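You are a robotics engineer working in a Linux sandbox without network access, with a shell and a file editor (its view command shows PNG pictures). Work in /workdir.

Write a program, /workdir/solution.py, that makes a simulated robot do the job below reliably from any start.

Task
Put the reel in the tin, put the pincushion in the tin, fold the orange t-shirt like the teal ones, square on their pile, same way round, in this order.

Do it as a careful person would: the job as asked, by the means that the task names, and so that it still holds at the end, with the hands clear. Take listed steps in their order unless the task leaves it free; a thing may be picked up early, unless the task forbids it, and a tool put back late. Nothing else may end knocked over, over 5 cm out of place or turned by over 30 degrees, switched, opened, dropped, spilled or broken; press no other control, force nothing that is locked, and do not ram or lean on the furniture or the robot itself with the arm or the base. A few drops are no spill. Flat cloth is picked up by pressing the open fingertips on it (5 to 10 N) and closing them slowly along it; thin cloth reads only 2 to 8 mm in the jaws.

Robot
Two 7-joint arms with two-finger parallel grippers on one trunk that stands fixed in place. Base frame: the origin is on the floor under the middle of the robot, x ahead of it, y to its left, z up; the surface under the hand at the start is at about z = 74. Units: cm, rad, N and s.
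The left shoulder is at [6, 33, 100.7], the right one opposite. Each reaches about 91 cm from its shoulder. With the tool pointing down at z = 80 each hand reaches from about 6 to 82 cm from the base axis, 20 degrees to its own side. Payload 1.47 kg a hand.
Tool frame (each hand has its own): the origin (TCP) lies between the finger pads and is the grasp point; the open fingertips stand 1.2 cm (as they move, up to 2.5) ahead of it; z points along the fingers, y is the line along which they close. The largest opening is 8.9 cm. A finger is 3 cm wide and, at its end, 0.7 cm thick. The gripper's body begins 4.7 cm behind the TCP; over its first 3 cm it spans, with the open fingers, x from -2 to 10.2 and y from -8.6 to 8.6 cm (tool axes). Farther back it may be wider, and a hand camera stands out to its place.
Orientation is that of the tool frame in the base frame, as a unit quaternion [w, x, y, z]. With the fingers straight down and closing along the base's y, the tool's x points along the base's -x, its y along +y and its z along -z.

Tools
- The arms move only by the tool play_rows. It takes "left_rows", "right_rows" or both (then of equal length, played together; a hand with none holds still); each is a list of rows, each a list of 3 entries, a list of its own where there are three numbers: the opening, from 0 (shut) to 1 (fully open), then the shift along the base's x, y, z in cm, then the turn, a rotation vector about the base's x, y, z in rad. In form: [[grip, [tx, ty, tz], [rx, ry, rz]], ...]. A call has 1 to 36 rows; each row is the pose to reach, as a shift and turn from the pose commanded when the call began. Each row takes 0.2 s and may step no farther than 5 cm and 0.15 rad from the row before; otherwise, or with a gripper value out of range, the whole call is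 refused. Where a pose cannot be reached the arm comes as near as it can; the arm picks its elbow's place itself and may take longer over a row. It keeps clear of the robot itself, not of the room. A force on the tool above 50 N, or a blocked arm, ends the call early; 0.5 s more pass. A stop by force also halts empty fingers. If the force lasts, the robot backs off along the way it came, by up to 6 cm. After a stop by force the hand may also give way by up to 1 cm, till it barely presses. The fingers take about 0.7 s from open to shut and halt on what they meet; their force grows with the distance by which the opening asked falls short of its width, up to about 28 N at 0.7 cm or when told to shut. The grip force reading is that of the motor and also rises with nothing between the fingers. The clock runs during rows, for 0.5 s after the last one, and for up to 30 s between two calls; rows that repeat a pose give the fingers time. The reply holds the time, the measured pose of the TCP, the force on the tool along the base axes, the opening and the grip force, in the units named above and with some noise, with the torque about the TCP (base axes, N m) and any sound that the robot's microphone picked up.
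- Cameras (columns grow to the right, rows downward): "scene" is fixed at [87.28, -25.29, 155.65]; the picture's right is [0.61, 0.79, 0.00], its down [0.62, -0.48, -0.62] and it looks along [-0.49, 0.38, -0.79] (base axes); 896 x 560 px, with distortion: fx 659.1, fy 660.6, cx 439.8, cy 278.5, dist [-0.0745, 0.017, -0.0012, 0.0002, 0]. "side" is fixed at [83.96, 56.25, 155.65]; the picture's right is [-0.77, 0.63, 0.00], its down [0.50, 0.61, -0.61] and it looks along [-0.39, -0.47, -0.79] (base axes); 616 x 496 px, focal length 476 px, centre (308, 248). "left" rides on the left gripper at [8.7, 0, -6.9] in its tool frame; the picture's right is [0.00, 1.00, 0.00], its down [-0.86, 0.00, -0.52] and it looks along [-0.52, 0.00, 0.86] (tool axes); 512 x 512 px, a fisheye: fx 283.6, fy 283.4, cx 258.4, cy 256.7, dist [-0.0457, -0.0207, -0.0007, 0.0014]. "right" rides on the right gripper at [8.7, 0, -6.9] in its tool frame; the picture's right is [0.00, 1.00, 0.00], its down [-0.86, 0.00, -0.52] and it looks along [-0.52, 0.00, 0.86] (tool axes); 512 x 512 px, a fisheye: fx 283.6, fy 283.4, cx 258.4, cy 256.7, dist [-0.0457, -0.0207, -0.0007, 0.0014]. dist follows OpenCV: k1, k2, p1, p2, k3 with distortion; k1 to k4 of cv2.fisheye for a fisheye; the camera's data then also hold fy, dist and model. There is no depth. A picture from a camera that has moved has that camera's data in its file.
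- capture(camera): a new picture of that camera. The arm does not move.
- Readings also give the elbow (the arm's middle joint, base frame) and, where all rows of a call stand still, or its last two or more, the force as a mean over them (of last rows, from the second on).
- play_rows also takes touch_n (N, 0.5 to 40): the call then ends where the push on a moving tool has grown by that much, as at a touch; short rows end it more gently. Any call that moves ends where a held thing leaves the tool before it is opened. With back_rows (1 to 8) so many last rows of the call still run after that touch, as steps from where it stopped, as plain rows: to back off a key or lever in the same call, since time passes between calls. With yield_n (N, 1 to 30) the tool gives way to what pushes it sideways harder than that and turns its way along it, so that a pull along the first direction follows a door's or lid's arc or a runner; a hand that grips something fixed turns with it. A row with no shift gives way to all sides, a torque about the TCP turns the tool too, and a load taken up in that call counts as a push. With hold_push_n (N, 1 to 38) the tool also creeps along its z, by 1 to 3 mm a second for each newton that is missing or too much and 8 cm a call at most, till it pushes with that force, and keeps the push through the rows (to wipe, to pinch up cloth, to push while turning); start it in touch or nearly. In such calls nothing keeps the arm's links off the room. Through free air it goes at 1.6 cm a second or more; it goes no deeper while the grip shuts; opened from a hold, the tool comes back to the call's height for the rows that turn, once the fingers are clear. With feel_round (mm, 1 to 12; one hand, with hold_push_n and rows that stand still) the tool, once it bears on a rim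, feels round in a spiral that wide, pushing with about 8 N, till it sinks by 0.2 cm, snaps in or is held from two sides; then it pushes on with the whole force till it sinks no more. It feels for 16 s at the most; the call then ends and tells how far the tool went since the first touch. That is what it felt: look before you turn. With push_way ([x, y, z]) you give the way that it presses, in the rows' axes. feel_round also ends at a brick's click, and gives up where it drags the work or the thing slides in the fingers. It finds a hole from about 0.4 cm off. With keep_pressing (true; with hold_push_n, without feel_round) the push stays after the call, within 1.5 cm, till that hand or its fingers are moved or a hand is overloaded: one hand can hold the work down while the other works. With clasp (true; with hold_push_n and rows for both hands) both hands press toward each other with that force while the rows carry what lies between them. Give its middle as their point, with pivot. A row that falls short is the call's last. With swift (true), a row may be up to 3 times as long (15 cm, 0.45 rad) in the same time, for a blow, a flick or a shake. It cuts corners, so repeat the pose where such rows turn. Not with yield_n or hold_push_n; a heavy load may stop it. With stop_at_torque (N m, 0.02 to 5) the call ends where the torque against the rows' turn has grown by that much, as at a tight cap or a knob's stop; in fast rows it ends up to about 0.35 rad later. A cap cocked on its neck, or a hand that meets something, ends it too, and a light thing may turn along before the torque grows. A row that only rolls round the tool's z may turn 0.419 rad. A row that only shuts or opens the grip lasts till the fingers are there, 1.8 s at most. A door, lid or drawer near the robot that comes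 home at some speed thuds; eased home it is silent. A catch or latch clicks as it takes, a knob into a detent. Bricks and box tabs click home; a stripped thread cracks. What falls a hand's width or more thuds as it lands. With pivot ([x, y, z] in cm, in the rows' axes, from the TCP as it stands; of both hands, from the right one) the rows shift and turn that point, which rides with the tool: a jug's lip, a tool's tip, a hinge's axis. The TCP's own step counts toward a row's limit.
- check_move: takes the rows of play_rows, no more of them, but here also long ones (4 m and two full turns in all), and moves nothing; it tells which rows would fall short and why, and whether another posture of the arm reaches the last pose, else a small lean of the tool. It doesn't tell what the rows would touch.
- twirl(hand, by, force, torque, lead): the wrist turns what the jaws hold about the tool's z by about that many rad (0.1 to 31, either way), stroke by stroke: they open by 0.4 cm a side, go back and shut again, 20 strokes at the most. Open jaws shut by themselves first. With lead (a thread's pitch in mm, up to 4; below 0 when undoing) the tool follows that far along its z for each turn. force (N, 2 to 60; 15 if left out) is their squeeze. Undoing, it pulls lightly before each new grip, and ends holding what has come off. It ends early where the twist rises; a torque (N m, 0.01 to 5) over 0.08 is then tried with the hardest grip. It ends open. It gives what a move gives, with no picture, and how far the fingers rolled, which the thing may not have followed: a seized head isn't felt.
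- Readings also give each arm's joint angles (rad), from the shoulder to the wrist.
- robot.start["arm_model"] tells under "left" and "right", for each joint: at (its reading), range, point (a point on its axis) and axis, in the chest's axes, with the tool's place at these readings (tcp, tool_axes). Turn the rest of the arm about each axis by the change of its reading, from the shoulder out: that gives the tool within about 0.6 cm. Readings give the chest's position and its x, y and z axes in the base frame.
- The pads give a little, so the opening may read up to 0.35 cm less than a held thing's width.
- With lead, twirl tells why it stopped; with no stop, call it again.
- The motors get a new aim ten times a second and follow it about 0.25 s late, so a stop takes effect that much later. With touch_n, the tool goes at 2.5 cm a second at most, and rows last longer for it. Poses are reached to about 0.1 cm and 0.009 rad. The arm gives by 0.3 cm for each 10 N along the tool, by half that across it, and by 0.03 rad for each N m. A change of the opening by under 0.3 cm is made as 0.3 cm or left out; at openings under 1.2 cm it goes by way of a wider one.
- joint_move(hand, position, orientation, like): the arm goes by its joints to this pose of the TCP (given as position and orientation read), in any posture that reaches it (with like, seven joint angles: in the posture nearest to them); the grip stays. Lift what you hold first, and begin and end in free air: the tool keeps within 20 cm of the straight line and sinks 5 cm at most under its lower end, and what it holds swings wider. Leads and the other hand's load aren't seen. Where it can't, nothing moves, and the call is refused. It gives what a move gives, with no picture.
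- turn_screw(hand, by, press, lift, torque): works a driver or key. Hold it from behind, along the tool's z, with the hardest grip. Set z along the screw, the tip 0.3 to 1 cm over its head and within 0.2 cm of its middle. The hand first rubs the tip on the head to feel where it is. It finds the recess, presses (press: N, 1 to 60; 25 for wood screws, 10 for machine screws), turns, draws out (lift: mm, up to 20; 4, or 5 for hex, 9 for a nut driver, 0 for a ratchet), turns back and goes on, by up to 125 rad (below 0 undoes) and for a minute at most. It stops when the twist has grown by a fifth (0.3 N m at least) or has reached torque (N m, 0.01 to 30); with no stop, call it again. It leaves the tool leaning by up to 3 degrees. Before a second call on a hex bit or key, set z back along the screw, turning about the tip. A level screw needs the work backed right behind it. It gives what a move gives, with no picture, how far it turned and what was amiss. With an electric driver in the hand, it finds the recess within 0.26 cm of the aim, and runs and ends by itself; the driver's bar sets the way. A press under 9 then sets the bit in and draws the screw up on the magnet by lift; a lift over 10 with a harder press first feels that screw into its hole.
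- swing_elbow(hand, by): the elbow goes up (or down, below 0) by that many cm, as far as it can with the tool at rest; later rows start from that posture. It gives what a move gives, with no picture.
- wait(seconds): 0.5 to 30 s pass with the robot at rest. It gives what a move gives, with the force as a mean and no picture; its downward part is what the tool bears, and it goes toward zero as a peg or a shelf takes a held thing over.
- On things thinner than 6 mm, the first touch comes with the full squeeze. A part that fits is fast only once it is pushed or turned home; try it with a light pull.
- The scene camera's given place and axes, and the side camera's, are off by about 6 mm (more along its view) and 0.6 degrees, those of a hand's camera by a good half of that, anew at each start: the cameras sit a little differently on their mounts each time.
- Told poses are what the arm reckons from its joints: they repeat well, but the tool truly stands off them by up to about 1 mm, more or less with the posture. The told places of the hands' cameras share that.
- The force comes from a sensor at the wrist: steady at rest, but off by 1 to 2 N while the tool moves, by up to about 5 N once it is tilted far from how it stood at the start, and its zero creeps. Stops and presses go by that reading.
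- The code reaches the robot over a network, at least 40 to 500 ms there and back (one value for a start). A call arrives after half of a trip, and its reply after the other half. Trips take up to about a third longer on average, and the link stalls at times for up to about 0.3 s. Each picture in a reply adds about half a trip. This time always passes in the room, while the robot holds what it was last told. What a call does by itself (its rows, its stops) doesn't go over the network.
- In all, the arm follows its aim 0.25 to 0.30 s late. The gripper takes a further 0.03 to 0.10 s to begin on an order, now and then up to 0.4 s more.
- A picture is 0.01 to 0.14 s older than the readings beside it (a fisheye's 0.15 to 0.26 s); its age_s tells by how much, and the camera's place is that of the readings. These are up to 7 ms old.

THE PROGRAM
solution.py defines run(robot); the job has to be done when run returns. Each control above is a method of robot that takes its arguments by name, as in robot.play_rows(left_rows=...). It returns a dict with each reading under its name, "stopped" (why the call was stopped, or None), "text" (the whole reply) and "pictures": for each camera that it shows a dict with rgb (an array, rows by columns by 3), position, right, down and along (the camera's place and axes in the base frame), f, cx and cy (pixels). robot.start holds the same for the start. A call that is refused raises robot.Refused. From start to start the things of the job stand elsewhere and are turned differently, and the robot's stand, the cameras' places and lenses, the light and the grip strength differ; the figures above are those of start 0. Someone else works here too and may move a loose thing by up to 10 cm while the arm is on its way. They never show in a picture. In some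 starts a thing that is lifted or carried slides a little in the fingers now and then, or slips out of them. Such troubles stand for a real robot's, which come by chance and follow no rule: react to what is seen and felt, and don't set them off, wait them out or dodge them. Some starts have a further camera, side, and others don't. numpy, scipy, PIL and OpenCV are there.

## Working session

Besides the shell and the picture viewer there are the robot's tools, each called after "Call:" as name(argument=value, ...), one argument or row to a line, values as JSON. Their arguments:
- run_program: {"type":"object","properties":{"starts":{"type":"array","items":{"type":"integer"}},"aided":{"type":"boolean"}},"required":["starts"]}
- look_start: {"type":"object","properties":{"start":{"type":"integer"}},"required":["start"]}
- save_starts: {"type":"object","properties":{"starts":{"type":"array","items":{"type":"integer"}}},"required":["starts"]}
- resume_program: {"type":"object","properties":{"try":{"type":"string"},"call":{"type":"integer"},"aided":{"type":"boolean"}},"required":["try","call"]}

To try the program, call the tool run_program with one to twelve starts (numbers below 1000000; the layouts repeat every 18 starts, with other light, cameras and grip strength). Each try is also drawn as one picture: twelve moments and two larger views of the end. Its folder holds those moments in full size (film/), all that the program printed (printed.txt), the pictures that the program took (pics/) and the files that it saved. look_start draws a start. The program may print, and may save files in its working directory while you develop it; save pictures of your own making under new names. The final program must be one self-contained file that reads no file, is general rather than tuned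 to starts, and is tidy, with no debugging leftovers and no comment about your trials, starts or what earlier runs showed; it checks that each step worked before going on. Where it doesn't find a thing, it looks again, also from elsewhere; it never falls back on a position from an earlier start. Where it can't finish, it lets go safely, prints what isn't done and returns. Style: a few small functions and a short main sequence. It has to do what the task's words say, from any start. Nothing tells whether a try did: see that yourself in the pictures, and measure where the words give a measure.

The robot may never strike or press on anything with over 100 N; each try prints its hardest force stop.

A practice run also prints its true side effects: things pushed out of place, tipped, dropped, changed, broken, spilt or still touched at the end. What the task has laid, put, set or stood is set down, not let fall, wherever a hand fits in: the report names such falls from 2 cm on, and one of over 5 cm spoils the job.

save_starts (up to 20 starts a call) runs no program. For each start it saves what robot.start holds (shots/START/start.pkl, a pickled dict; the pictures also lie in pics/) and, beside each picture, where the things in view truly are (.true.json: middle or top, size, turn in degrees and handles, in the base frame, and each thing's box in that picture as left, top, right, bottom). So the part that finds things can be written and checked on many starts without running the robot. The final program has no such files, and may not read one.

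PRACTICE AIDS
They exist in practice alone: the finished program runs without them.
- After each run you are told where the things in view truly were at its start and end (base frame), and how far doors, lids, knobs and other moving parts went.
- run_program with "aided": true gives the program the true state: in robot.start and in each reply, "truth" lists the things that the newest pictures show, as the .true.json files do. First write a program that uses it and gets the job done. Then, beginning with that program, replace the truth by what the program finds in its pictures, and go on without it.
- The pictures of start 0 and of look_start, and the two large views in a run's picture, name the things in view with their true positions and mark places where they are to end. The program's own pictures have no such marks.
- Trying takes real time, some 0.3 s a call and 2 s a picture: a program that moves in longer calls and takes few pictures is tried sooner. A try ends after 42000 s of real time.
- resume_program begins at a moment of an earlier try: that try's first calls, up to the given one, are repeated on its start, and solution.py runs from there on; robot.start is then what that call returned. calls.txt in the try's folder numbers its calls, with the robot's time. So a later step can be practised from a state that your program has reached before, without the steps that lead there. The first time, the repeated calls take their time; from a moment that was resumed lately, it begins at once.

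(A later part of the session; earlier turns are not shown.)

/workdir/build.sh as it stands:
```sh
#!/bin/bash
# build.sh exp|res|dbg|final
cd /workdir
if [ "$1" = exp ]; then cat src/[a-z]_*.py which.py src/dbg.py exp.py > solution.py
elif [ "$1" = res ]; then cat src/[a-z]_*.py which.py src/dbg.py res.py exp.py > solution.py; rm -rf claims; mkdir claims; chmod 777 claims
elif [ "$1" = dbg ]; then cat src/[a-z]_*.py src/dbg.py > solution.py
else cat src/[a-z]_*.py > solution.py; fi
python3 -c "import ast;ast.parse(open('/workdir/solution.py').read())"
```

```bash
cd /workdir && ./build.sh dbg && wc -l solution.py && cat src/a_motion.py src/z_main.py
```

```text
1662 solution.py
"""Put the reel and the pincushion in the tin, then fold the orange t-shirt onto the teal pile.

Lengths are in cm in the base frame; tilts and rolls are in degrees.
"""
from contextlib import suppress
from itertools import product

import cv2
import numpy as np
from scipy import ndimage
from scipy.optimize import least_squares
from scipy.spatial.transform import Rotation as Rot

HANDS = ('left', 'right')
OTHER = {'left': 'right', 'right': 'left'}
SIDE = {'left': 1, 'right': -1}
SHOULDER = {h: np.array([6., 33. * SIDE[h], 100.7]) for h in HANDS}
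UP = np.array([0., 0., 1.])
TABLE = 74.          # height of the table top
OPEN = 8.88          # widest opening of the jaws
TIPS = 2.4           # how far nearly shut fingertips stand ahead of the TCP
REACH = 63.          # farthest that the wrist is taken from the shoulder


class Failed(Exception):
    """A step didn't work."""


# ---------------------------------------------------------------- geometry

def unit(v):
    v = np.asarray(v, float)
    return v / (np.linalg.norm(v) + 1e-12)


def at(p, z):
    return np.array([p[0], p[1], z], float)


def level(v):
    return unit(at(v, 0))


def across(v):
    """The level direction a quarter turn to the left of v."""
    return level([-v[1], v[0]])


def turned(v, degrees):
    return Rot.from_rotvec(UP * np.radians(degrees)).apply(v)


def angle(a, b):
    """By how many degrees the level direction b lies to the left of a."""
    return np.degrees(np.arctan2(across(a) @ b, level(a) @ b))


def gap(a, b):
    return float(np.hypot(a[0] - b[0], a[1] - b[1]))


def outward(hand, p):
    return level(at(p, 0) - SHOULDER[hand])


def nearest_hand(*points):
    return min(HANDS, key=lambda h: max(gap(p, SHOULDER[h]) for p in points))


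def handiest(*points):
    """The hand that is least stretched or cramped at the points."""
    return min(HANDS, key=lambda h: max(abs(gap(p, SHOULDER[h]) - 55) for p in points))


def wrist_axes(hand, p, z):
    """Tool axes for the direction z with the last joint in mid range: camera outside or on top."""
    x = unit(np.cross(z, across(outward(hand, p - 24.7 * z))))
    return np.stack([x, np.cross(z, x), z], 1)


def wrist(hand, p, z):
    """The wrist's place as seen from the shoulder."""
    return p - 24.7 * z - 7.6 * wrist_axes(hand, p, z)[:, 0] - SHOULDER[hand]


def lean(way, tilt):
    return np.sin(np.radians(tilt)) * level(way) - np.cos(np.radians(tilt)) * UP


def at_ease(hand, p, z):
    """Whether the arm is neither stretched nor cramped with the tool at p, pointing along z."""
    w = wrist(hand, p, z)
    return 28 < np.linalg.norm(w) < REACH and w @ outward(hand, p) > 22


def least_tilt(hand, p, way, wish=0):
    """The lean toward way that is nearest to wish and leaves the arm at ease, or None."""
    tilts = sorted(range(-44, 91, 2), key=lambda t: abs(t - wish))
    return next((tilt for tilt in tilts if at_ease(hand, p, lean(way, tilt))), None)


def rolled(hand, p, z, roll):
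    return Rot.from_matrix(wrist_axes(hand, p, z)) * Rot.from_rotvec([0, 0, np.radians(roll)])


def roll_of(hand, p, turn):
    axes = turn.as_matrix()
    x = wrist_axes(hand, p, axes[:, 2]).T @ axes[:, 0]
    return np.degrees(np.arctan2(x[1], x[0]))


def facing(hand, p, tilt=0):
    """Tool orientation at p that leans away from the shoulder by tilt, or as the reach needs it."""
    needed = least_tilt(hand, p, outward(hand, p), tilt)
    if needed is None:
        needed = 60 if gap(p, SHOULDER[hand]) > 50 else -44
    return rolled(hand, p, lean(outward(hand, p), needed), 0)


def squared(hand, p, camera, way, tilt=0):
    """Orientation with the camera on the given side, leaning toward way by tilt or as the reach needs it."""
    needed = least_tilt(hand, p, way, tilt)
    if needed is None:
        return None
    z = lean(way, needed)
    x = Rot.from_rotvec(across(way) * -np.radians(needed)).apply(level(camera))
    return Rot.from_matrix(np.stack([x, np.cross(z, x), z], 1))


def beside(hand, p, closing):
    """The camera's side, away from the shoulder, for jaws that close along the given line."""
    return across(closing) * (1 if across(closing) @ outward(hand, p) >= 0 else -1)


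def upright(hand, p, closing, tilt=0):
    """Orientation with both fingertips level, closing along the given line, leaning only for reach."""
    way = beside(hand, p, closing)
    return squared(hand, p, way, way, tilt)


def slanted(hand, p, camera, scoop=0, paired=False):
    """Orientation with its x near the camera's way and the tool pointing to the left of that by about scoop, or None.

    Paired with the other hand, the wrist never leans toward it.
    """
    camera, side, wish = level(camera), across(camera), np.degrees(np.arcsin(unit(camera)[2]))
    tilts = [tilt for tilt in range(-24, 71, 3) if not paired or (tilt - wish) * camera[1] * SIDE[hand] < 1]
    for slope, tilt in sorted(product(range(-60, 61, 3), tilts), key=lambda t: 2.5 * abs(t[0] - scoop) + abs(t[1] - wish)):
        down = lean(side, slope)
        z = np.cos(np.radians(tilt)) * down + np.sin(np.radians(tilt)) * camera
        if at_ease(hand, p, z):
            y = np.cross(down, camera)
            return Rot.from_matrix(np.stack([np.cross(y, z), y, z], 1))
    return None


def in_reach(hand, p, turn):
    """The pose, leant outward about the fingertips if the arm would not reach it otherwise."""
    tips, nudge = p + TIPS * turn.apply(UP), Rot.from_rotvec(across(outward(hand, p)) * -.02)
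    for _ in range(50):
        stretch = [np.linalg.norm(wrist(hand, p, t.apply(UP))) for t in (turn, nudge * turn)]
        if stretch[0] < REACH + .5 or stretch[1] > stretch[0]:
            break
        turn = nudge * turn
        p = tips - TIPS * turn.apply(UP)
    return p, turn


def tips_at(p, turn, clearance):
    """The TCP's place when the nearly shut fingertips are so far above the table at p."""
    x, y, z = turn.as_matrix().T
    knuckles = .6 + 5.8 * abs(y[2]) - 7 * abs(z[2])
    return at(p, TABLE + max(clearance + .8 * abs(x[2]) + .7 * abs(y[2]), knuckles)) - TIPS * z


def carrying(hand, p, clearance, camera):
    """A waypoint with the fingertips so far above p, or as near as they get, and the camera on the given side."""
    way = outward(hand, p)
    for back in range(40):
        turn = squared(hand, at(p - back * way, TABLE + clearance + TIPS), camera, way)
        if turn is not None:
            return tips_at(p - back * way, turn, clearance), turn, None
    raise Failed('a place is out of reach')


def touching(hand, p, clearance, camera, scoop=0, paired=False):
    """Like carrying, but with both fingertips level, or the left-pointing slope given by scoop, where reach allows."""
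    turn = slanted(hand, at(p, TABLE + clearance + TIPS), camera, scoop, paired)
    return carrying(hand, p, clearance, camera) if turn is None else (tips_at(p, turn, clearance), turn, None)


def elbow_up(hand, p, tilt):
    """Joint angles for p with the elbow on top and the tool leaning outward."""
    way = outward(hand, p)
    w = wrist(hand, p, lean(way, tilt))
    upper, fore = 29.77, 35.13
    bend = np.arccos(np.clip((w @ w - upper ** 2 - fore ** 2) / (2 * upper * fore), -1, 1))
    q2 = np.arctan2(w @ way, w[2]) - np.arctan2(fore * np.sin(bend), upper + fore * np.cos(bend)) - .177
    q4 = bend + .4
    return [-SIDE[hand] * np.arctan2(way[1], way[0]), q2, 0., q4, 0., np.pi - np.radians(tilt) - q2 - q4, 0.]


def between(hand, a, b, t):
    """The pose at the share t of the way from a to b, with lean and roll blended as the arm sees them."""
    def plane(p):
        return np.stack([outward(hand, p), across(outward(hand, p)), UP], 1)

    p = a[0] + (b[0] - a[0]) * t
    za, zb = (plane(pose[0]).T @ pose[1].apply(UP) for pose in (a, b))
    ra, rb = roll_of(hand, a[0], a[1]), roll_of(hand, b[0], b[1])
    return p, rolled(hand, p, plane(p) @ unit(za + (zb - za) * t), ra + (rb - ra) * t), a[2] + (b[2] - a[2]) * t


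# ---------------------------------------------------------------- the robot

def colour_curves(rgb):
    """Curves that take a hand camera's tint out, judged by the gripper's white body and its open fingers."""
    patches = rgb[485:505, 200:312], np.hstack([rgb[345:385, 118:140], rgb[345:385, 378:400]])
    tint = np.sqrt(np.prod([patch.mean((0, 1)) + 1 for patch in patches], axis=0))
    gains = np.clip(tint.mean() / tint * (1.01, 1.01, .98), .75, 1.33)
    curves = [np.interp(range(256), (0, 238, 255), (0, 238 * gain, 255)) for gain in gains]
    return np.dstack(curves).clip(0, 255).round().astype('u1')


class Rig:
    """Moves the hands through waypoints (place, orientation, opening in cm); None keeps a value."""

    def __init__(self, robot):
        self.robot = robot
        self.state = dict(robot.start)
        self.jaws = {h: self.opening(h) for h in HANDS}
        self.curves = {h: colour_curves(robot.start['pictures'][h]['rgb']) for h in HANDS}

    def call(self, tool, **arguments):
        reply = getattr(self.robot, tool)(**arguments)
        self.state.update(reply)
        return reply

    def place(self, hand):
        return np.array(self.state[hand + '_position'], float)

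    def turn(self, hand):
        return Rot.from_quat(np.roll(self.state[hand + '_orientation'], -1))

    def opening(self, hand):
        return self.state[hand + '_opening']

    def force(self, hand):
        return np.array(self.state[hand + '_contact_force'], float)

    def picture(self, hand, fresh=True):
        """A new picture of a hand's camera, or that of the start, in true colours."""
        picture = (self.call('capture', camera=hand) if fresh else self.robot.start)['pictures'][hand]
        rgb = cv2.LUT(np.ascontiguousarray(picture['rgb'], 'u1'), self.curves[hand])
        return dict(picture, rgb=rgb, jaws=self.opening(hand))

    def unwind(self):
        """Take both empty hands by the joints to where their elbows are up and their wrists in mid range."""
        low = [hand for hand in HANDS if self.place(hand)[2] < TABLE + 20]
        if low:
            self.move({hand: (at(self.place(hand), TABLE + 22), None, None) for hand in low})
        for hand in HANDS:
            p = np.array([48., 27. * SIDE[hand], 108.])
            turn = rolled(hand, p, lean(outward(hand, p), 24), 0)
            self.call('joint_move', hand=hand, position=p.tolist(), orientation=np.roll(turn.as_quat(), 1).tolist(),
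                      like=[float(q) for q in elbow_up(hand, p, 24)])

    def untwist(self, busy=()):
        """Unwind if an upper arm has turned so far that its elbow could swing out; an arm that withdraws does so sooner."""
        twisted = [abs(self.state[hand + '_joint angles'][2]) > (1.5 if hand in busy else .65) for hand in HANDS]
        if any(twisted) and all(self.jaws.values()):
            with suppress(self.robot.Refused):
                self.unwind()

    def raise_elbow(self, hand):
        """Bring the elbow back on top if it has drifted to a side."""
        way = level(wrist(hand, self.place(hand), self.turn(hand).apply(UP)))
        if abs((np.array(self.state[hand + '_elbow']) - SHOULDER[hand]) @ across(way)) > 8:
            self.call('swing_elbow', hand=hand, by=10)

    def _rows(self, ways, step, turn):
        now = {h: (self.place(h), self.turn(h), self.jaws[h]) for h in ways}
        poses = {h: [now[h]] for h in ways}
        for k in range(max(map(len, ways.values()))):
            aims, count = {}, 1
            for hand, way in ways.items():
                point = way[k] if k < len(way) else (None, None, None)
                p, aim, jaws = (old if new is None else new for old, new in zip(now[hand], point))
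                aims[hand] = (*in_reach(hand, p, aim), jaws)
                count = max(count, *point[3:], int(np.ceil(np.linalg.norm(aims[hand][0] - now[hand][0]) / step)))
            for _ in range(8):
                legs = {h: [now[h]] + [between(h, now[h], aims[h], (i + 1) / count) for i in range(count)] for h in ways}
                widest = max((b[1] * a[1].inv()).magnitude() for leg in legs.values() for a, b in zip(leg, leg[1:]))
                if widest <= turn:
                    break
                count = min(max(count + 1, int(count * widest / turn)), 72)
            for hand in ways:
                poses[hand] += legs[hand][1:]
            now = aims
        return poses

    def move(self, ways, step=4.8, **options):
        """Play the waypoints of one or both hands; a fourth entry is a leg's least number of rows.

        Returns True if the hands got there without a stop.
        """
        ways = {h: way if isinstance(way, list) else [way] for h, way in ways.items()}
        poses = self._rows(ways, step, .43 if options.get('swift') else .143)
        for first in range(0, max(map(len, poses.values())) - 1, 36):
            rows = {}
            for hand, path in poses.items():
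                p0, turn0, _ = path[first]
                part = path[first + 1:first + 37]
                rows[hand + '_rows'] = [[float(np.clip(jaws / OPEN, 0, 1)), (p - p0).tolist(),
                                         (turn * turn0.inv()).as_rotvec().tolist()] for p, turn, jaws in part]
                self.jaws[hand] = part[-1][2]
            if self.call('play_rows', **rows, **options)['stopped']:
                return False
        return all(np.linalg.norm(self.place(h) - poses[h][-1][0]) < 1.5 for h in ways)

    def travel(self, hand, p, turn, jaws=None):
        """Waypoints that take a hand to p over everything on the table."""
        here, safe = self.place(hand), TABLE + 15
        way = [(at(here, safe), None, None)] if here[2] < safe - 2 and gap(here, p) > 4 else []
        if p[2] < safe - 2 and gap(here, p) > 4:
            way.append((at(p, safe), turn, jaws))
        return way + [(p, turn, jaws)]

    def rest(self, hand):
        """Waypoints that take a hand out of the other's way."""
        p = np.array([37., 36. if hand == 'left' else -44., 120.])
        return self.travel(hand, p, facing(hand, p), OPEN)

    def reach(self, aims):
        """Take hands to their aims (place, orientation, opening); a hand without one, which is empty, makes room."""
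        self.untwist(aims)
        ways = {hand: self.travel(hand, *aim) for hand, aim in aims.items()}
        for hand, aim in aims.items():
            other = OTHER[hand]
            if other not in aims and gap(self.place(other), self.rest(other)[-1][0]) > 5:
                ways[other] = self.rest(other)
                if gap(self.place(other), aim[0]) < 35:
                    ways[hand] = [(None, None, None)] * len(ways[other]) + ways[hand]
        arrived = self.move(ways)
        for hand in ways:
            self.raise_elbow(hand)
        return arrived


# ---------------------------------------------------------------- the job

def put_down(rig, scene):
    """Lower whatever the hands hold onto the table, open them and lift them clear."""
    for hand in HANDS:
        if not rig.jaws[hand] and rig.opening(hand) > .06:
            camera = rig.turn(hand).apply([1, 0, 0]) + 1e-3 * outward(hand, rig.place(hand))
            spot = free_spot(scene, hand) if rig.place(hand)[2] > TABLE + 14 else rig.place(hand)
            rig.move({hand: [carrying(hand, spot, height, camera) for height in (max(rig.place(hand)[2] - TABLE, 9), 9)]})
            rig.move({hand: carrying(hand, spot, .5, camera)}, step=1.5, touch_n=4)
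            let_go(rig, {hand: 0 * UP}, 6)


def fold_onto(rig, scene, pile):
    """Fold the shirt onto the pile, starting afresh once if it gets away; returns whether it lies square."""
    for tries_left in (1, 0):
        try:
            frame, cloth = lay_out(rig, scene, *make_room(rig, scene, pile))
            return put_on_pile(rig, scene, fold(rig, scene, frame, cloth), pile)
        except Failed:
            if pile.loaded or not tries_left:
                raise
            put_down(rig, scene)
            pile.go_home()


def fold_shirt(rig, scene):
    """Fold the shirt onto the pile, and slide back what was moved for it."""
    pile, tin_home = Pile(rig, scene), scene.find('tin').middle
    try:
        square = fold_onto(rig, scene, pile)
    finally:
        put_down(rig, scene)
        back = pile.go_home(), return_tin(rig, scene, tin_home)
    stack = rectangle(pile.cloth, pile.frame.way)
    if not square or stack.length > 25.4 or stack.width > 21.4:
        raise Failed('the shirt does not lie square on the pile')
    if not all(back):
        raise Failed('the pile or the tin is not back in its place')


def run(robot):
    rig, scene = Rig(robot), None
    to_do = ['put the reel in the tin', 'put the pincushion in the tin', 'fold the shirt onto the pile']
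    try:
        scene = Scene(rig)
        for name in ('reel', 'pincushion'):
            put_in_tin(rig, scene, name)
            to_do.pop(0)
        fold_shirt(rig, scene)
        to_do = ['see that the reel and the pincushion are still in the tin']
        for name in ('reel', 'pincushion'):
            put_in_tin(rig, scene, name)
    except (Failed, robot.Refused, ValueError, ArithmeticError) as trouble:
        print(f"Not done: {', '.join(to_do)} ({trouble}).")
        if scene:
            with suppress(Failed, robot.Refused):
                put_down(rig, scene)
    rig.untwist()
    rig.move({hand: rig.rest(hand) for hand in HANDS})
```

Call:
run_program(
  starts=[92,76,83,110,94,101,98,105,106,75,72,85],
  aided=false,
)

```text
start 92: the program ran to its end; ended at 389 s after 201 calls; force stops 0; side effects: none; picture: runs/024_start92/film.png
truly, at the start (base frame, cm): reel middle [61.8, -15.5, 75.5], turned -164.0 degrees; mending tin top [76.4, -19.0, 74.4], turned 63.0 degrees; pincushion middle [43.1, -32.5, 75.6], turned 130.0 degrees; orange t-shirt middle [60.2, -41.2, 76.6], its own corners (two of the hem, then the upper outer ends) [[60.9, -43.0, 74.1], [62.6, -36.5, 74.1], [63.7, -32.4, 74.5], [59.7, -51.1, 74.1]], the middle of its top edge [68.3, -33.0, 74.1], 24% lying open
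truly, at the end (base frame, cm): reel middle [74.9, -16.9, 75.9], turned 63.0 degrees; mending tin top [76.5, -18.5, 74.4], turned 63.0 degrees; pincushion middle [79.5, -19.8, 76.0], turned 98.0 degrees; orange t-shirt middle [44.1, -73.7, 79.5], its own corners (two of the hem, then the upper outer ends) [[52.0, -79.7, 79.1], [41.0, -84.0, 79.2], [41.4, -80.8, 79.2], [42.1, -78.8, 80.2]], the middle of its top edge [49.6, -81.1, 78.3], 27% lying open

start 76: the program ran to its end; ended at 557 s after 234 calls; force stops 0; side effects: none; picture: runs/024_start76/film.png
truly, at the start (base frame, cm): reel middle [71.8, -35.7, 75.5], turned 11.0 degrees; mending tin top [74.6, -16.7, 74.4], turned -87.0 degrees; pincushion middle [41.1, -47.3, 75.6], turned 77.0 degrees; orange t-shirt middle [57.5, -54.3, 76.6], its own corners (two of the hem, then the upper outer ends) [[58.1, -56.2, 74.1], [60.6, -50.0, 74.1], [62.1, -46.0, 74.5], [55.6, -64.1, 74.1]], the middle of its top edge [66.7, -47.4, 74.1], 24% lying open; tin middle [74.6, -16.7, 75.7], turned -87.0 degrees; folded teal t-shirt middle [46.5, -79.6, 77.1], turned -160.0 degrees
truly, at the end (base frame, cm): reel middle [78.5, -2.2, 75.9], turned 99.0 degrees; mending tin top [82.5, -5.4, 74.4], turned -87.0 degrees; pincushion middle [85.5, -5.2, 76.0], turned 103.0 degrees; orange t-shirt middle [63.6, -24.2, 76.4], its own corners (two of the hem, then the upper outer ends) [[58.0, -14.1, 74.5], [59.6, -17.9, 76.7], [65.7, -12.7, 74.1], [59.4, -37.3, 74.1]], the middle of its top edge [62.7, -24.6, 74.1], 22% lying open; folded teal t-shirt middle [46.5, -79.6, 77.1], turned -160.0 degrees; folded teal t-shirt middle [46.4, -80.4, 75.0], turned -162.0 degrees
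time

start 83: the program ran to its end; ended at 385 s after 217 calls; force stops 0; side effects: none; picture: runs/024_start83/film.png
truly, at the start (base frame, cm): reel middle [60.6, -30.7, 75.5], turned 53.0 degrees; mending tin top [71.3, -22.1, 74.4], turned 60.0 degrees; pincushion middle [30.5, -47.6, 75.6], turned -128.0 degrees; orange t-shirt middle [55.5, -46.8, 76.6], its own corners (two of the hem, then the upper outer ends) [[56.1, -48.5, 74.1], [58.3, -42.2, 74.1], [59.7, -38.2, 74.5], [54.1, -56.5, 74.1]], the middle of its top edge [64.3, -39.4, 74.1], 24% lying open; folded teal t-shirt middle [37.5, -73.2, 77.1], turned -143.0 degrees; folded teal t-shirt middle [37.1, -74.8, 75.0], turned -146.0 degrees
truly, at the end (base frame, cm): reel middle [69.8, -19.9, 75.9], turned 61.0 degrees; mending tin top [71.8, -21.7, 74.4], turned 60.0 degrees; pincushion middle [75.6, -23.4, 76.0], turned -123.0 degrees; orange t-shirt middle [37.4, -71.5, 79.6], its own corners (two of the hem, then the upper outer ends) [[44.2, -76.6, 78.9], [40.9, -77.6, 80.0], [37.0, -78.4, 79.3], [37.4, -72.6, 79.4]], the middle of its top edge [46.6, -78.6, 78.2], 27% lying open

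start 110: the program ran to its end; ended at 410 s after 215 calls; force stops 0; side effects: none; picture: runs/024_start110/film.png
truly, at the start (base frame, cm): reel middle [61.8, -15.5, 75.5], turned -164.0 degrees; mending tin top [76.4, -19.0, 74.4], turned 63.0 degrees; pincushion middle [43.1, -32.5, 75.6], turned 130.0 degrees; orange t-shirt middle [60.2, -41.2, 76.6], its own corners (two of the hem, then the upper outer ends) [[60.9, -43.0, 74.1], [62.6, -36.5, 74.1], [63.7, -32.4, 74.5], [59.7, -51.1, 74.1]], the middle of its top edge [68.3, -33.0, 74.1], 24% lying open; folded teal t-shirt middle [43.5, -75.6, 77.1], turned -165.0 degrees; folded teal t-shirt middle [43.1, -76.3, 75.0], turned -168.0 degrees
truly, at the end (base frame, cm): reel middle [73.6, -15.8, 75.9], turned 65.0 degrees; mending tin top [76.6, -18.3, 74.4], turned 64.0 degrees; pincushion middle [79.3, -19.1, 76.0], turned 100.0 degrees; orange t-shirt middle [43.4, -73.4, 79.6], its own corners (two of the hem, then the upper outer ends) [[48.4, -77.8, 80.1], [37.4, -82.0, 77.6], [40.9, -78.0, 79.4], [49.3, -72.6, 79.6]], the middle of its top edge [48.9, -83.4, 77.9], 28% lying open

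start 94: the program ran to its end; ended at 557 s after 251 calls; force stops 0; side effects: none; picture: runs/024_start94/film.png
truly, at the start (base frame, cm): reel middle [71.8, -35.7, 75.5], turned 11.0 degrees; mending tin top [74.6, -16.7, 74.4], turned -87.0 degrees; pincushion middle [41.1, -47.3, 75.6], turned 77.0 degrees; orange t-shirt middle [57.5, -54.3, 76.6], its own corners (two of the hem, then the upper outer ends) [[58.1, -56.2, 74.1], [60.6, -50.0, 74.1], [62.1, -46.0, 74.5], [55.6, -64.1, 74.1]], the middle of its top edge [66.7, -47.4, 74.1], 24% lying open; folded teal t-shirt middle [46.5, -79.6, 77.1], turned -160.0 degrees; folded teal t-shirt middle [46.4, -80.4, 75.0], turned -162.0 degrees; tin middle [74.6, -16.7, 75.7], turned -87.0 degrees
truly, at the end (base frame, cm): reel middle [79.7, -5.9, 75.9], turned -87.0 degrees; mending tin top [82.7, -5.3, 74.4], turned -87.0 degrees; pincushion middle [85.8, -5.4, 76.0], turned 104.0 degrees; orange t-shirt middle [42.0, -38.2, 75.0], its own corners (two of the hem, then the upper outer ends) [[50.9, -40.7, 74.2], [22.7, -50.3, 74.7], [28.1, -48.7, 74.1], [64.8, -22.9, 75.4]], the middle of its top edge [41.4, -29.2, 72.3], 39% lying open; folded teal t-shirt middle [46.5, -79.6, 77.1], turned -160.0 degrees; folded teal t-shirt middle [46.4, -80.4, 75.0], turned -162.0 degrees
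time

start 101: the program ran to its end; ended at 378 s after 205 calls; force stops 0; side effects: none; picture: runs/024_start101/film.png
truly, at the start (base frame, cm): reel middle [60.6, -30.7, 75.5], turned 53.0 degrees; mending tin top [71.3, -22.1, 74.4], turned 60.0 degrees; pincushion middle [30.5, -47.6, 75.6], turned -128.0 degrees; orange t-shirt middle [55.5, -46.8, 76.6], its own corners (two of the hem, then the upper outer ends) [[56.1, -48.5, 74.1], [58.3, -42.2, 74.1], [59.7, -38.2, 74.5], [54.1, -56.5, 74.1]], the middle of its top edge [64.3, -39.4, 74.1], 24% lying open; folded teal t-shirt middle [37.5, -73.2, 77.1], turned -143.0 degrees; tin middle [71.3, -22.1, 75.7], turned 60.0 degrees; folded teal t-shirt middle [37.1, -74.8, 75.0], turned -146.0 degrees
truly, at the end (base frame, cm): reel middle [70.0, -18.9, 75.9], turned 61.0 degrees; mending tin top [72.3, -21.1, 74.4], turned 61.0 degrees; pincushion middle [75.7, -22.6, 76.0], turned -133.0 degrees; orange t-shirt middle [37.5, -71.5, 79.4], its own corners (two of the hem, then the upper outer ends) [[43.1, -77.0, 78.9], [40.0, -79.3, 78.8], [38.2, -78.7, 79.2], [39.9, -72.1, 79.4]], the middle of its top edge [46.3, -78.3, 78.2], 28% lying open

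start 98: the program ran to its end; ended at 419 s after 188 calls; force stops 0; side effects: none; picture: runs/024_start98/film.png
truly, at the start (base frame, cm): reel middle [61.9, 41.8, 75.5], turned -68.0 degrees; mending tin top [60.4, 58.0, 74.4], turned 94.0 degrees; pincushion middle [57.5, 9.3, 75.6], turned 101.0 degrees; orange t-shirt middle [78.4, 22.1, 76.6], its own corners (two of the hem, then the upper outer ends) [[80.3, 22.2, 74.1], [74.9, 26.2, 74.1], [71.5, 28.7, 74.5], [87.3, 17.8, 74.1]], the middle of its top edge [73.9, 32.7, 74.1], 24% lying open; folded teal t-shirt middle [76.4, -2.6, 77.1], turned -56.0 degrees; folded teal t-shirt middle [77.6, -3.0, 75.0], turned -58.0 degrees; tin middle [60.4, 58.0, 75.7], turned 94.0 degrees
truly, at the end (base frame, cm): reel middle [58.0, 57.6, 75.9], turned -86.0 degrees; mending tin top [60.5, 58.1, 74.4], turned 94.0 degrees; pincushion middle [63.6, 58.1, 76.0], turned 128.0 degrees; orange t-shirt middle [75.8, -4.0, 79.6], its own corners (two of the hem, then the upper outer ends) [[81.7, 0.9, 79.3], [84.0, -2.3, 78.9], [82.6, -8.7, 79.1], [75.0, 1.1, 79.0]], the middle of its top edge [84.3, 0.1, 78.3], 28% lying open

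start 105: the program ran to its end; ended at 376 s after 186 calls; force stops 0; side effects: none; picture: runs/024_start105/film.png
truly, at the start (base frame, cm): reel middle [53.4, 16.7, 75.5], turned 144.0 degrees; mending tin top [75.9, 35.5, 74.4], turned -151.0 degrees; pincushion middle [66.6, -7.8, 75.6], turned 86.0 degrees; orange t-shirt middle [76.3, 7.3, 76.6], its own corners (two of the hem, then the upper outer ends) [[78.0, 6.4, 74.1], [75.4, 12.6, 74.1], [73.7, 16.5, 74.5], [81.8, -0.9, 74.1]], the middle of its top edge [77.9, 18.7, 74.1], 24% lying open; folded teal t-shirt middle [66.5, -26.9, 77.1], turned -56.0 degrees; folded teal t-shirt middle [67.6, -27.3, 75.0], turned -59.0 degrees
truly, at the end (base frame, cm): reel middle [74.9, 38.0, 75.9], turned -150.0 degrees; mending tin top [76.1, 36.0, 74.4], turned -151.0 degrees; pincushion middle [77.8, 33.7, 76.0], turned 60.0 degrees; orange t-shirt middle [64.3, -26.2, 79.5], its own corners (two of the hem, then the upper outer ends) [[70.9, -23.8, 79.0], [71.0, -25.9, 80.2], [69.2, -29.1, 79.6], [62.1, -21.1, 79.0]], the middle of its top edge [72.4, -22.1, 78.5], 28% lying open

start 106: the program ran to its end; ended at 389 s after 179 calls; force stops 0; side effects: none; picture: runs/024_start106/film.png
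truly, at the start (base frame, cm): reel middle [55.1, 12.6, 75.5], turned -108.0 degrees; mending tin top [65.4, 29.3, 74.4], turned -125.0 degrees; pincushion middle [56.0, -23.0, 75.6], turned 177.0 degrees; orange t-shirt middle [70.6, -17.8, 76.6], its own corners (two of the hem, then the upper outer ends) [[72.5, -18.0, 74.1], [67.7, -13.3, 74.1], [64.7, -10.3, 74.5], [78.9, -23.2, 74.1]], the middle of its top edge [67.7, -6.6, 74.1], 24% lying open
truly, at the end (base frame, cm): reel middle [63.4, 31.1, 75.9], turned 55.0 degrees; mending tin top [65.5, 29.3, 74.4], turned -125.0 degrees; pincushion middle [68.0, 27.7, 76.0], turned -177.0 degrees; orange t-shirt middle [76.7, -38.0, 79.4], its own corners (two of the hem, then the upper outer ends) [[83.5, -38.2, 79.7], [81.7, -39.0, 79.0], [80.6, -42.0, 79.0], [81.0, -42.7, 80.9]], the middle of its top edge [88.3, -39.3, 78.5], 28% lying open

start 75: the program ran to its end; ended at 367 s after 184 calls; force stops 0; side effects: none; picture: runs/024_start75/film.png
truly, at the start (base frame, cm): reel middle [61.2, 46.0, 75.5], turned -117.0 degrees; mending tin top [64.0, 59.9, 74.4], turned 62.0 degrees; pincushion middle [48.2, 16.1, 75.6], turned -102.0 degrees; orange t-shirt middle [70.2, 22.0, 76.6], its own corners (two of the hem, then the upper outer ends) [[71.7, 20.8, 74.1], [70.4, 27.4, 74.1], [69.6, 31.5, 74.5], [73.9, 12.9, 74.1]], the middle of its top edge [74.1, 32.9, 74.1], 24% lying open; tin middle [64.0, 59.9, 75.7], turned 62.0 degrees
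truly, at the end (base frame, cm): reel middle [61.6, 61.7, 75.9], turned 62.0 degrees; mending tin top [64.0, 59.9, 74.4], turned 62.0 degrees; pincushion middle [66.4, 59.1, 76.0], turned -107.0 degrees; orange t-shirt middle [72.2, -1.2, 79.4], its own corners (two of the hem, then the upper outer ends) [[79.0, 2.9, 79.4], [77.7, -1.9, 79.0], [76.9, -2.8, 79.1], [77.6, -4.3, 79.5]], the middle of its top edge [84.0, 2.5, 78.8], 30% lying open

start 72: the program ran to its end; ended at 321 s after 173 calls; force stops 0; side effects: none; picture: runs/024_start72/film.png
truly, at the start (base frame, cm): reel middle [50.7, 7.6, 75.5], turned -60.0 degrees; mending tin top [57.6, 35.3, 74.4], turned -57.0 degrees; pincushion middle [48.1, -13.1, 75.6], turned 76.0 degrees; orange t-shirt middle [64.8, -6.5, 76.6], its own corners (two of the hem, then the upper outer ends) [[66.3, -7.7, 74.1], [64.6, -1.2, 74.1], [63.5, 2.9, 74.5], [69.1, -15.4, 74.1]], the middle of its top edge [67.9, 4.5, 74.1], 24% lying open
truly, at the end (base frame, cm): reel middle [55.3, 34.0, 75.9], turned 123.0 degrees; mending tin top [57.7, 35.3, 74.4], turned -57.0 degrees; pincushion middle [60.0, 36.9, 76.0], turned 156.0 degrees; orange t-shirt middle [76.7, -37.0, 79.4], its own corners (two of the hem, then the upper outer ends) [[81.8, -31.2, 79.1], [82.4, -35.4, 78.9], [83.6, -36.9, 79.0], [83.5, -37.6, 80.1]], the middle of its top edge [86.3, -31.5, 78.3], 29% lying open

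start 85: the program ran to its end; ended at 329 s after 153 calls; force stops 0; side effects: none; picture: runs/024_start85/film.png
truly, at the start (base frame, cm): reel middle [55.3, 42.9, 75.5], turned 60.0 degrees; mending tin top [60.5, 57.1, 74.4], turned 89.0 degrees; pincushion middle [71.6, -5.7, 75.6], turned -59.0 degrees; orange t-shirt middle [71.5, 18.8, 76.6], its own corners (two of the hem, then the upper outer ends) [[73.1, 17.7, 74.1], [71.0, 24.1, 74.1], [69.6, 28.1, 74.5], [76.4, 10.2, 74.1]], the middle of its top edge [73.9, 30.0, 74.1], 23% lying open; folded teal t-shirt middle [61.0, -26.1, 77.1], turned -79.0 degrees; folded teal t-shirt middle [62.3, -26.1, 75.0], turned -82.0 degrees; tin middle [60.5, 57.1, 75.7], turned 89.0 degrees
truly, at the end (base frame, cm): reel middle [57.7, 56.9, 75.9], turned -91.0 degrees; mending tin top [60.5, 57.1, 74.4], turned 89.0 degrees; pincushion middle [63.6, 56.9, 76.0], turned -32.0 degrees; orange t-shirt middle [60.3, -26.1, 79.3], its own corners (two of the hem, then the upper outer ends) [[67.2, -22.0, 79.2], [67.5, -25.7, 79.1], [65.9, -24.2, 78.7], [66.6, -30.2, 79.9]], the middle of its top edge [71.1, -24.0, 78.3], 29% lying open
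```

```bash
cd /workdir && python3 fin.py view/a.png 024 92 83 110 101 98 105 106 75 72 85; for s in 76 94; do echo == $s; cat runs/024_start$s/printed.txt | cut -c1-200 | tail -5; grep '^M' runs/024_start$s/log.txt | cut -c1-220; done
```

```text
== 76
time
M unwind t0
M unwound t8 ['[0.1,-0.5,0.0,2.3,0.0,0.9,-0.0]', '[0.1,-0.5,0.0,2.3,0.0,0.9,-0.0]']
M pick reel right (3.0, np.float64(0.0))
M pick pincushion right (4.2, np.float64(0.0))
M see t87 teal 4.2 (s-24.0 d36.8 a-25) [20.5,16.9] ends [10.7,10.6] [8.3,8.8,9.0] [8.4,8.6,9.0] [] 
M lanes t91 (s9.1 d46.0 a-180) (s40.1 d23.0 a-90) 0.0
M tin slid
M flap ('right', -1) [55.7,-64.0,75.0] o 0.76 S3 
M flap ('left', -1) [48.1,-35.0,75.0] o 0.48 S3 
M tip [64.5,11.3,85.7] S2,h1 
M other True 0.44 0.28
M hem t188 30.1
M grip True [0.44, 0.32]
M flat t216 False (s46.0 d25.8 a-117) None
M hem t216 35.0
M grip True [0.68, 0.24]
M flat t244 False (s34.6 d22.2 a-101) None
M hem t244 None
M flap ('right', -1) [70.2,-16.0,75.0] o 0.72 S3 
M unwind t265
M unwound t270 ['[0.1,-0.5,0.0,2.3,-0.0,0.9,0.0]', '[0.1,-0.5,0.0,2.3,0.0,0.9,0.0]']
M flap ('left', -1) [48.9,-35.4,75.0] o 0.52 S3 
M tip [55.9,17.4,84.1] S2,h1 
M other True 0.52 0.2
M hem t311 None
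M flap ('right', -1) [63.3,-22.3,75.0] o 0.64 S3 
M flap ('left', -1) [48.1,-35.7,75.0] o 0.56 S3 
M tip [53.6,16.7,83.6] S2,h1 
M other True 0.48 0.24
M unwind t366
M unwound t373 ['[0.1,-0.5,0.0,2.3,0.0,0.9,-0.0]', '[0.1,-0.5,0.0,2.3,0.0,0.9,0.0]']
M hem t375 None
M see t378 teal 4.2 (s-24.0 d36.8 a-25) [20.5,17.0] ends [10.7,10.6] [8.2,8.8,9.0] [8.3,8.6,8.9] [] 
M lanes t378 (s9.1 d46.0 a-180) (s40.1 d23.0 a-90) 0.0
M flap ('right', -1) [33.9,-51.3,75.0] o 0.44 S3 
M flap ('left', -1) [47.7,-35.3,75.0] o 0.32 S3 
M tip [53.4,7.9,83.3] S2,h1 
M other True 0.32 0.24
M hem t455 None
M flap ('right', 1) [64.2,-22.5,75.0] o 0.52 S3 
M flap ('left', -1) [50.1,-36.0,75.0] o 0.36 S3 
M tip None S2,h1 
M tip None S2,h1 
M tip None S2,h1 
M tip None S2,h1 
M other False 0.36 8.84
M unwind t544
M unwound t551 ['[0.1,-0.5,0.0,2.3,0.0,0.9,-0.0]', '[0.1,-0.5,0.0,2.3,0.0,0.9,0.0]']
M time
M time
== 94
time
M unwind t0
M unwound t7 ['[0.1,-0.5,0.0,2.3,0.0,0.9,-0.0]', '[0.1,-0.5,0.0,2.3,0.0,0.9,0.0]']
M pick reel right (3.0, np.float64(1.2074182697257333e-06))
M pick pincushion right (4.2, np.float64(0.0))
M see t75 teal 4.2 (s-25.7 d36.2 a-26) [20.7,17.1] ends [10.8,10.8] [8.3,8.8,9.1] [8.4,8.7,9.0] [] 
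M lanes t79 (s7.4 d46.0 a-180) (s38.4 d23.0 a-90) 0.0
M tin slid
M flap ('right', -1) [55.8,-64.6,75.0] o 0.65 S3 
M flap ('left', -1) [48.8,-36.5,75.0] o 0.53 S3 
M tip [60.3,8.7,87.2] S2,h1 
M other True 0.53 0.25
M hem t158 30.7
M grip True [0.33, 0.25]
M flat t185 False (s37.4 d18.5 a-91) None
M hem t185 34.6
M grip True [0.28, 0.25]
M flat t211 False (s30.8 d22.3 a-97) None
M hem t211 None
M flap ('right', 1) [88.0,-35.6,75.0] o 0.28 S3 
M flap ('right', -1) [48.4,-39.0,75.0] o 0.4 S3 
M unwind t249
M unwound t253 ['[0.1,-0.5,0.0,2.3,0.0,0.9,0.0]', '[0.1,-0.5,0.0,2.3,-0.0,0.9,0.0]']
M flap ('left', -1) [49.0,-34.5,75.0] o 0.33 S3 
M tip [54.3,10.2,86.5] S2,h1 
M other True 0.33 0.35
M hem t295 None
M flap ('right', -1) [63.3,-23.6,75.0] o 0.33 S3 
M flap ('right', -1) [49.1,-38.6,75.0] o 0.35 S3 
M flap ('right', -1) [50.3,-38.0,75.0] o 0.55 S3 
M flap ('left', -1) [48.1,-35.5,75.0] o 0.35 S3 
M tip [61.8,5.5,85.7] S2,h1 
M other True 0.33 0.25
M unwind t386
M unwound t393 ['[0.1,-0.5,0.0,2.3,0.0,0.9,-0.0]', '[0.1,-0.5,0.0,2.3,0.0,0.9,-0.0]']
M hem t395 None
M see t398 teal 4.2 (s-25.8 d36.2 a-26) [20.8,17.1] ends [10.9,10.8] [8.4,8.9,9.0] [8.4,8.8,9.1] [] 
M lanes t398 (s8.3 d46.0 a-180) (s38.3 d23.0 a-90) 0.0
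M flap ('right', -1) [31.2,-54.3,75.0] o 0.4 S3 
M flap ('left', -1) [50.2,-35.7,75.0] o 0.33 S3 
M tip [55.5,21.2,81.5] S2,h1 
M other True 0.33 0.25
M hem t467 None
M flap ('right', 1) [66.2,-22.5,75.0] o 0.53 S3 
M unwind t508
M unwound t512 ['[0.1,-0.5,0.0,2.3,0.0,0.9,-0.0]', '[0.1,-0.5,0.0,2.3,0.0,0.9,0.0]']
M flap ('left', -1) [50.3,-35.5,75.0] o 0.4 S3 
M tip [55.1,5.6,89.7] S2,h1 
M other True 0.4 0.45
M time
M time
```

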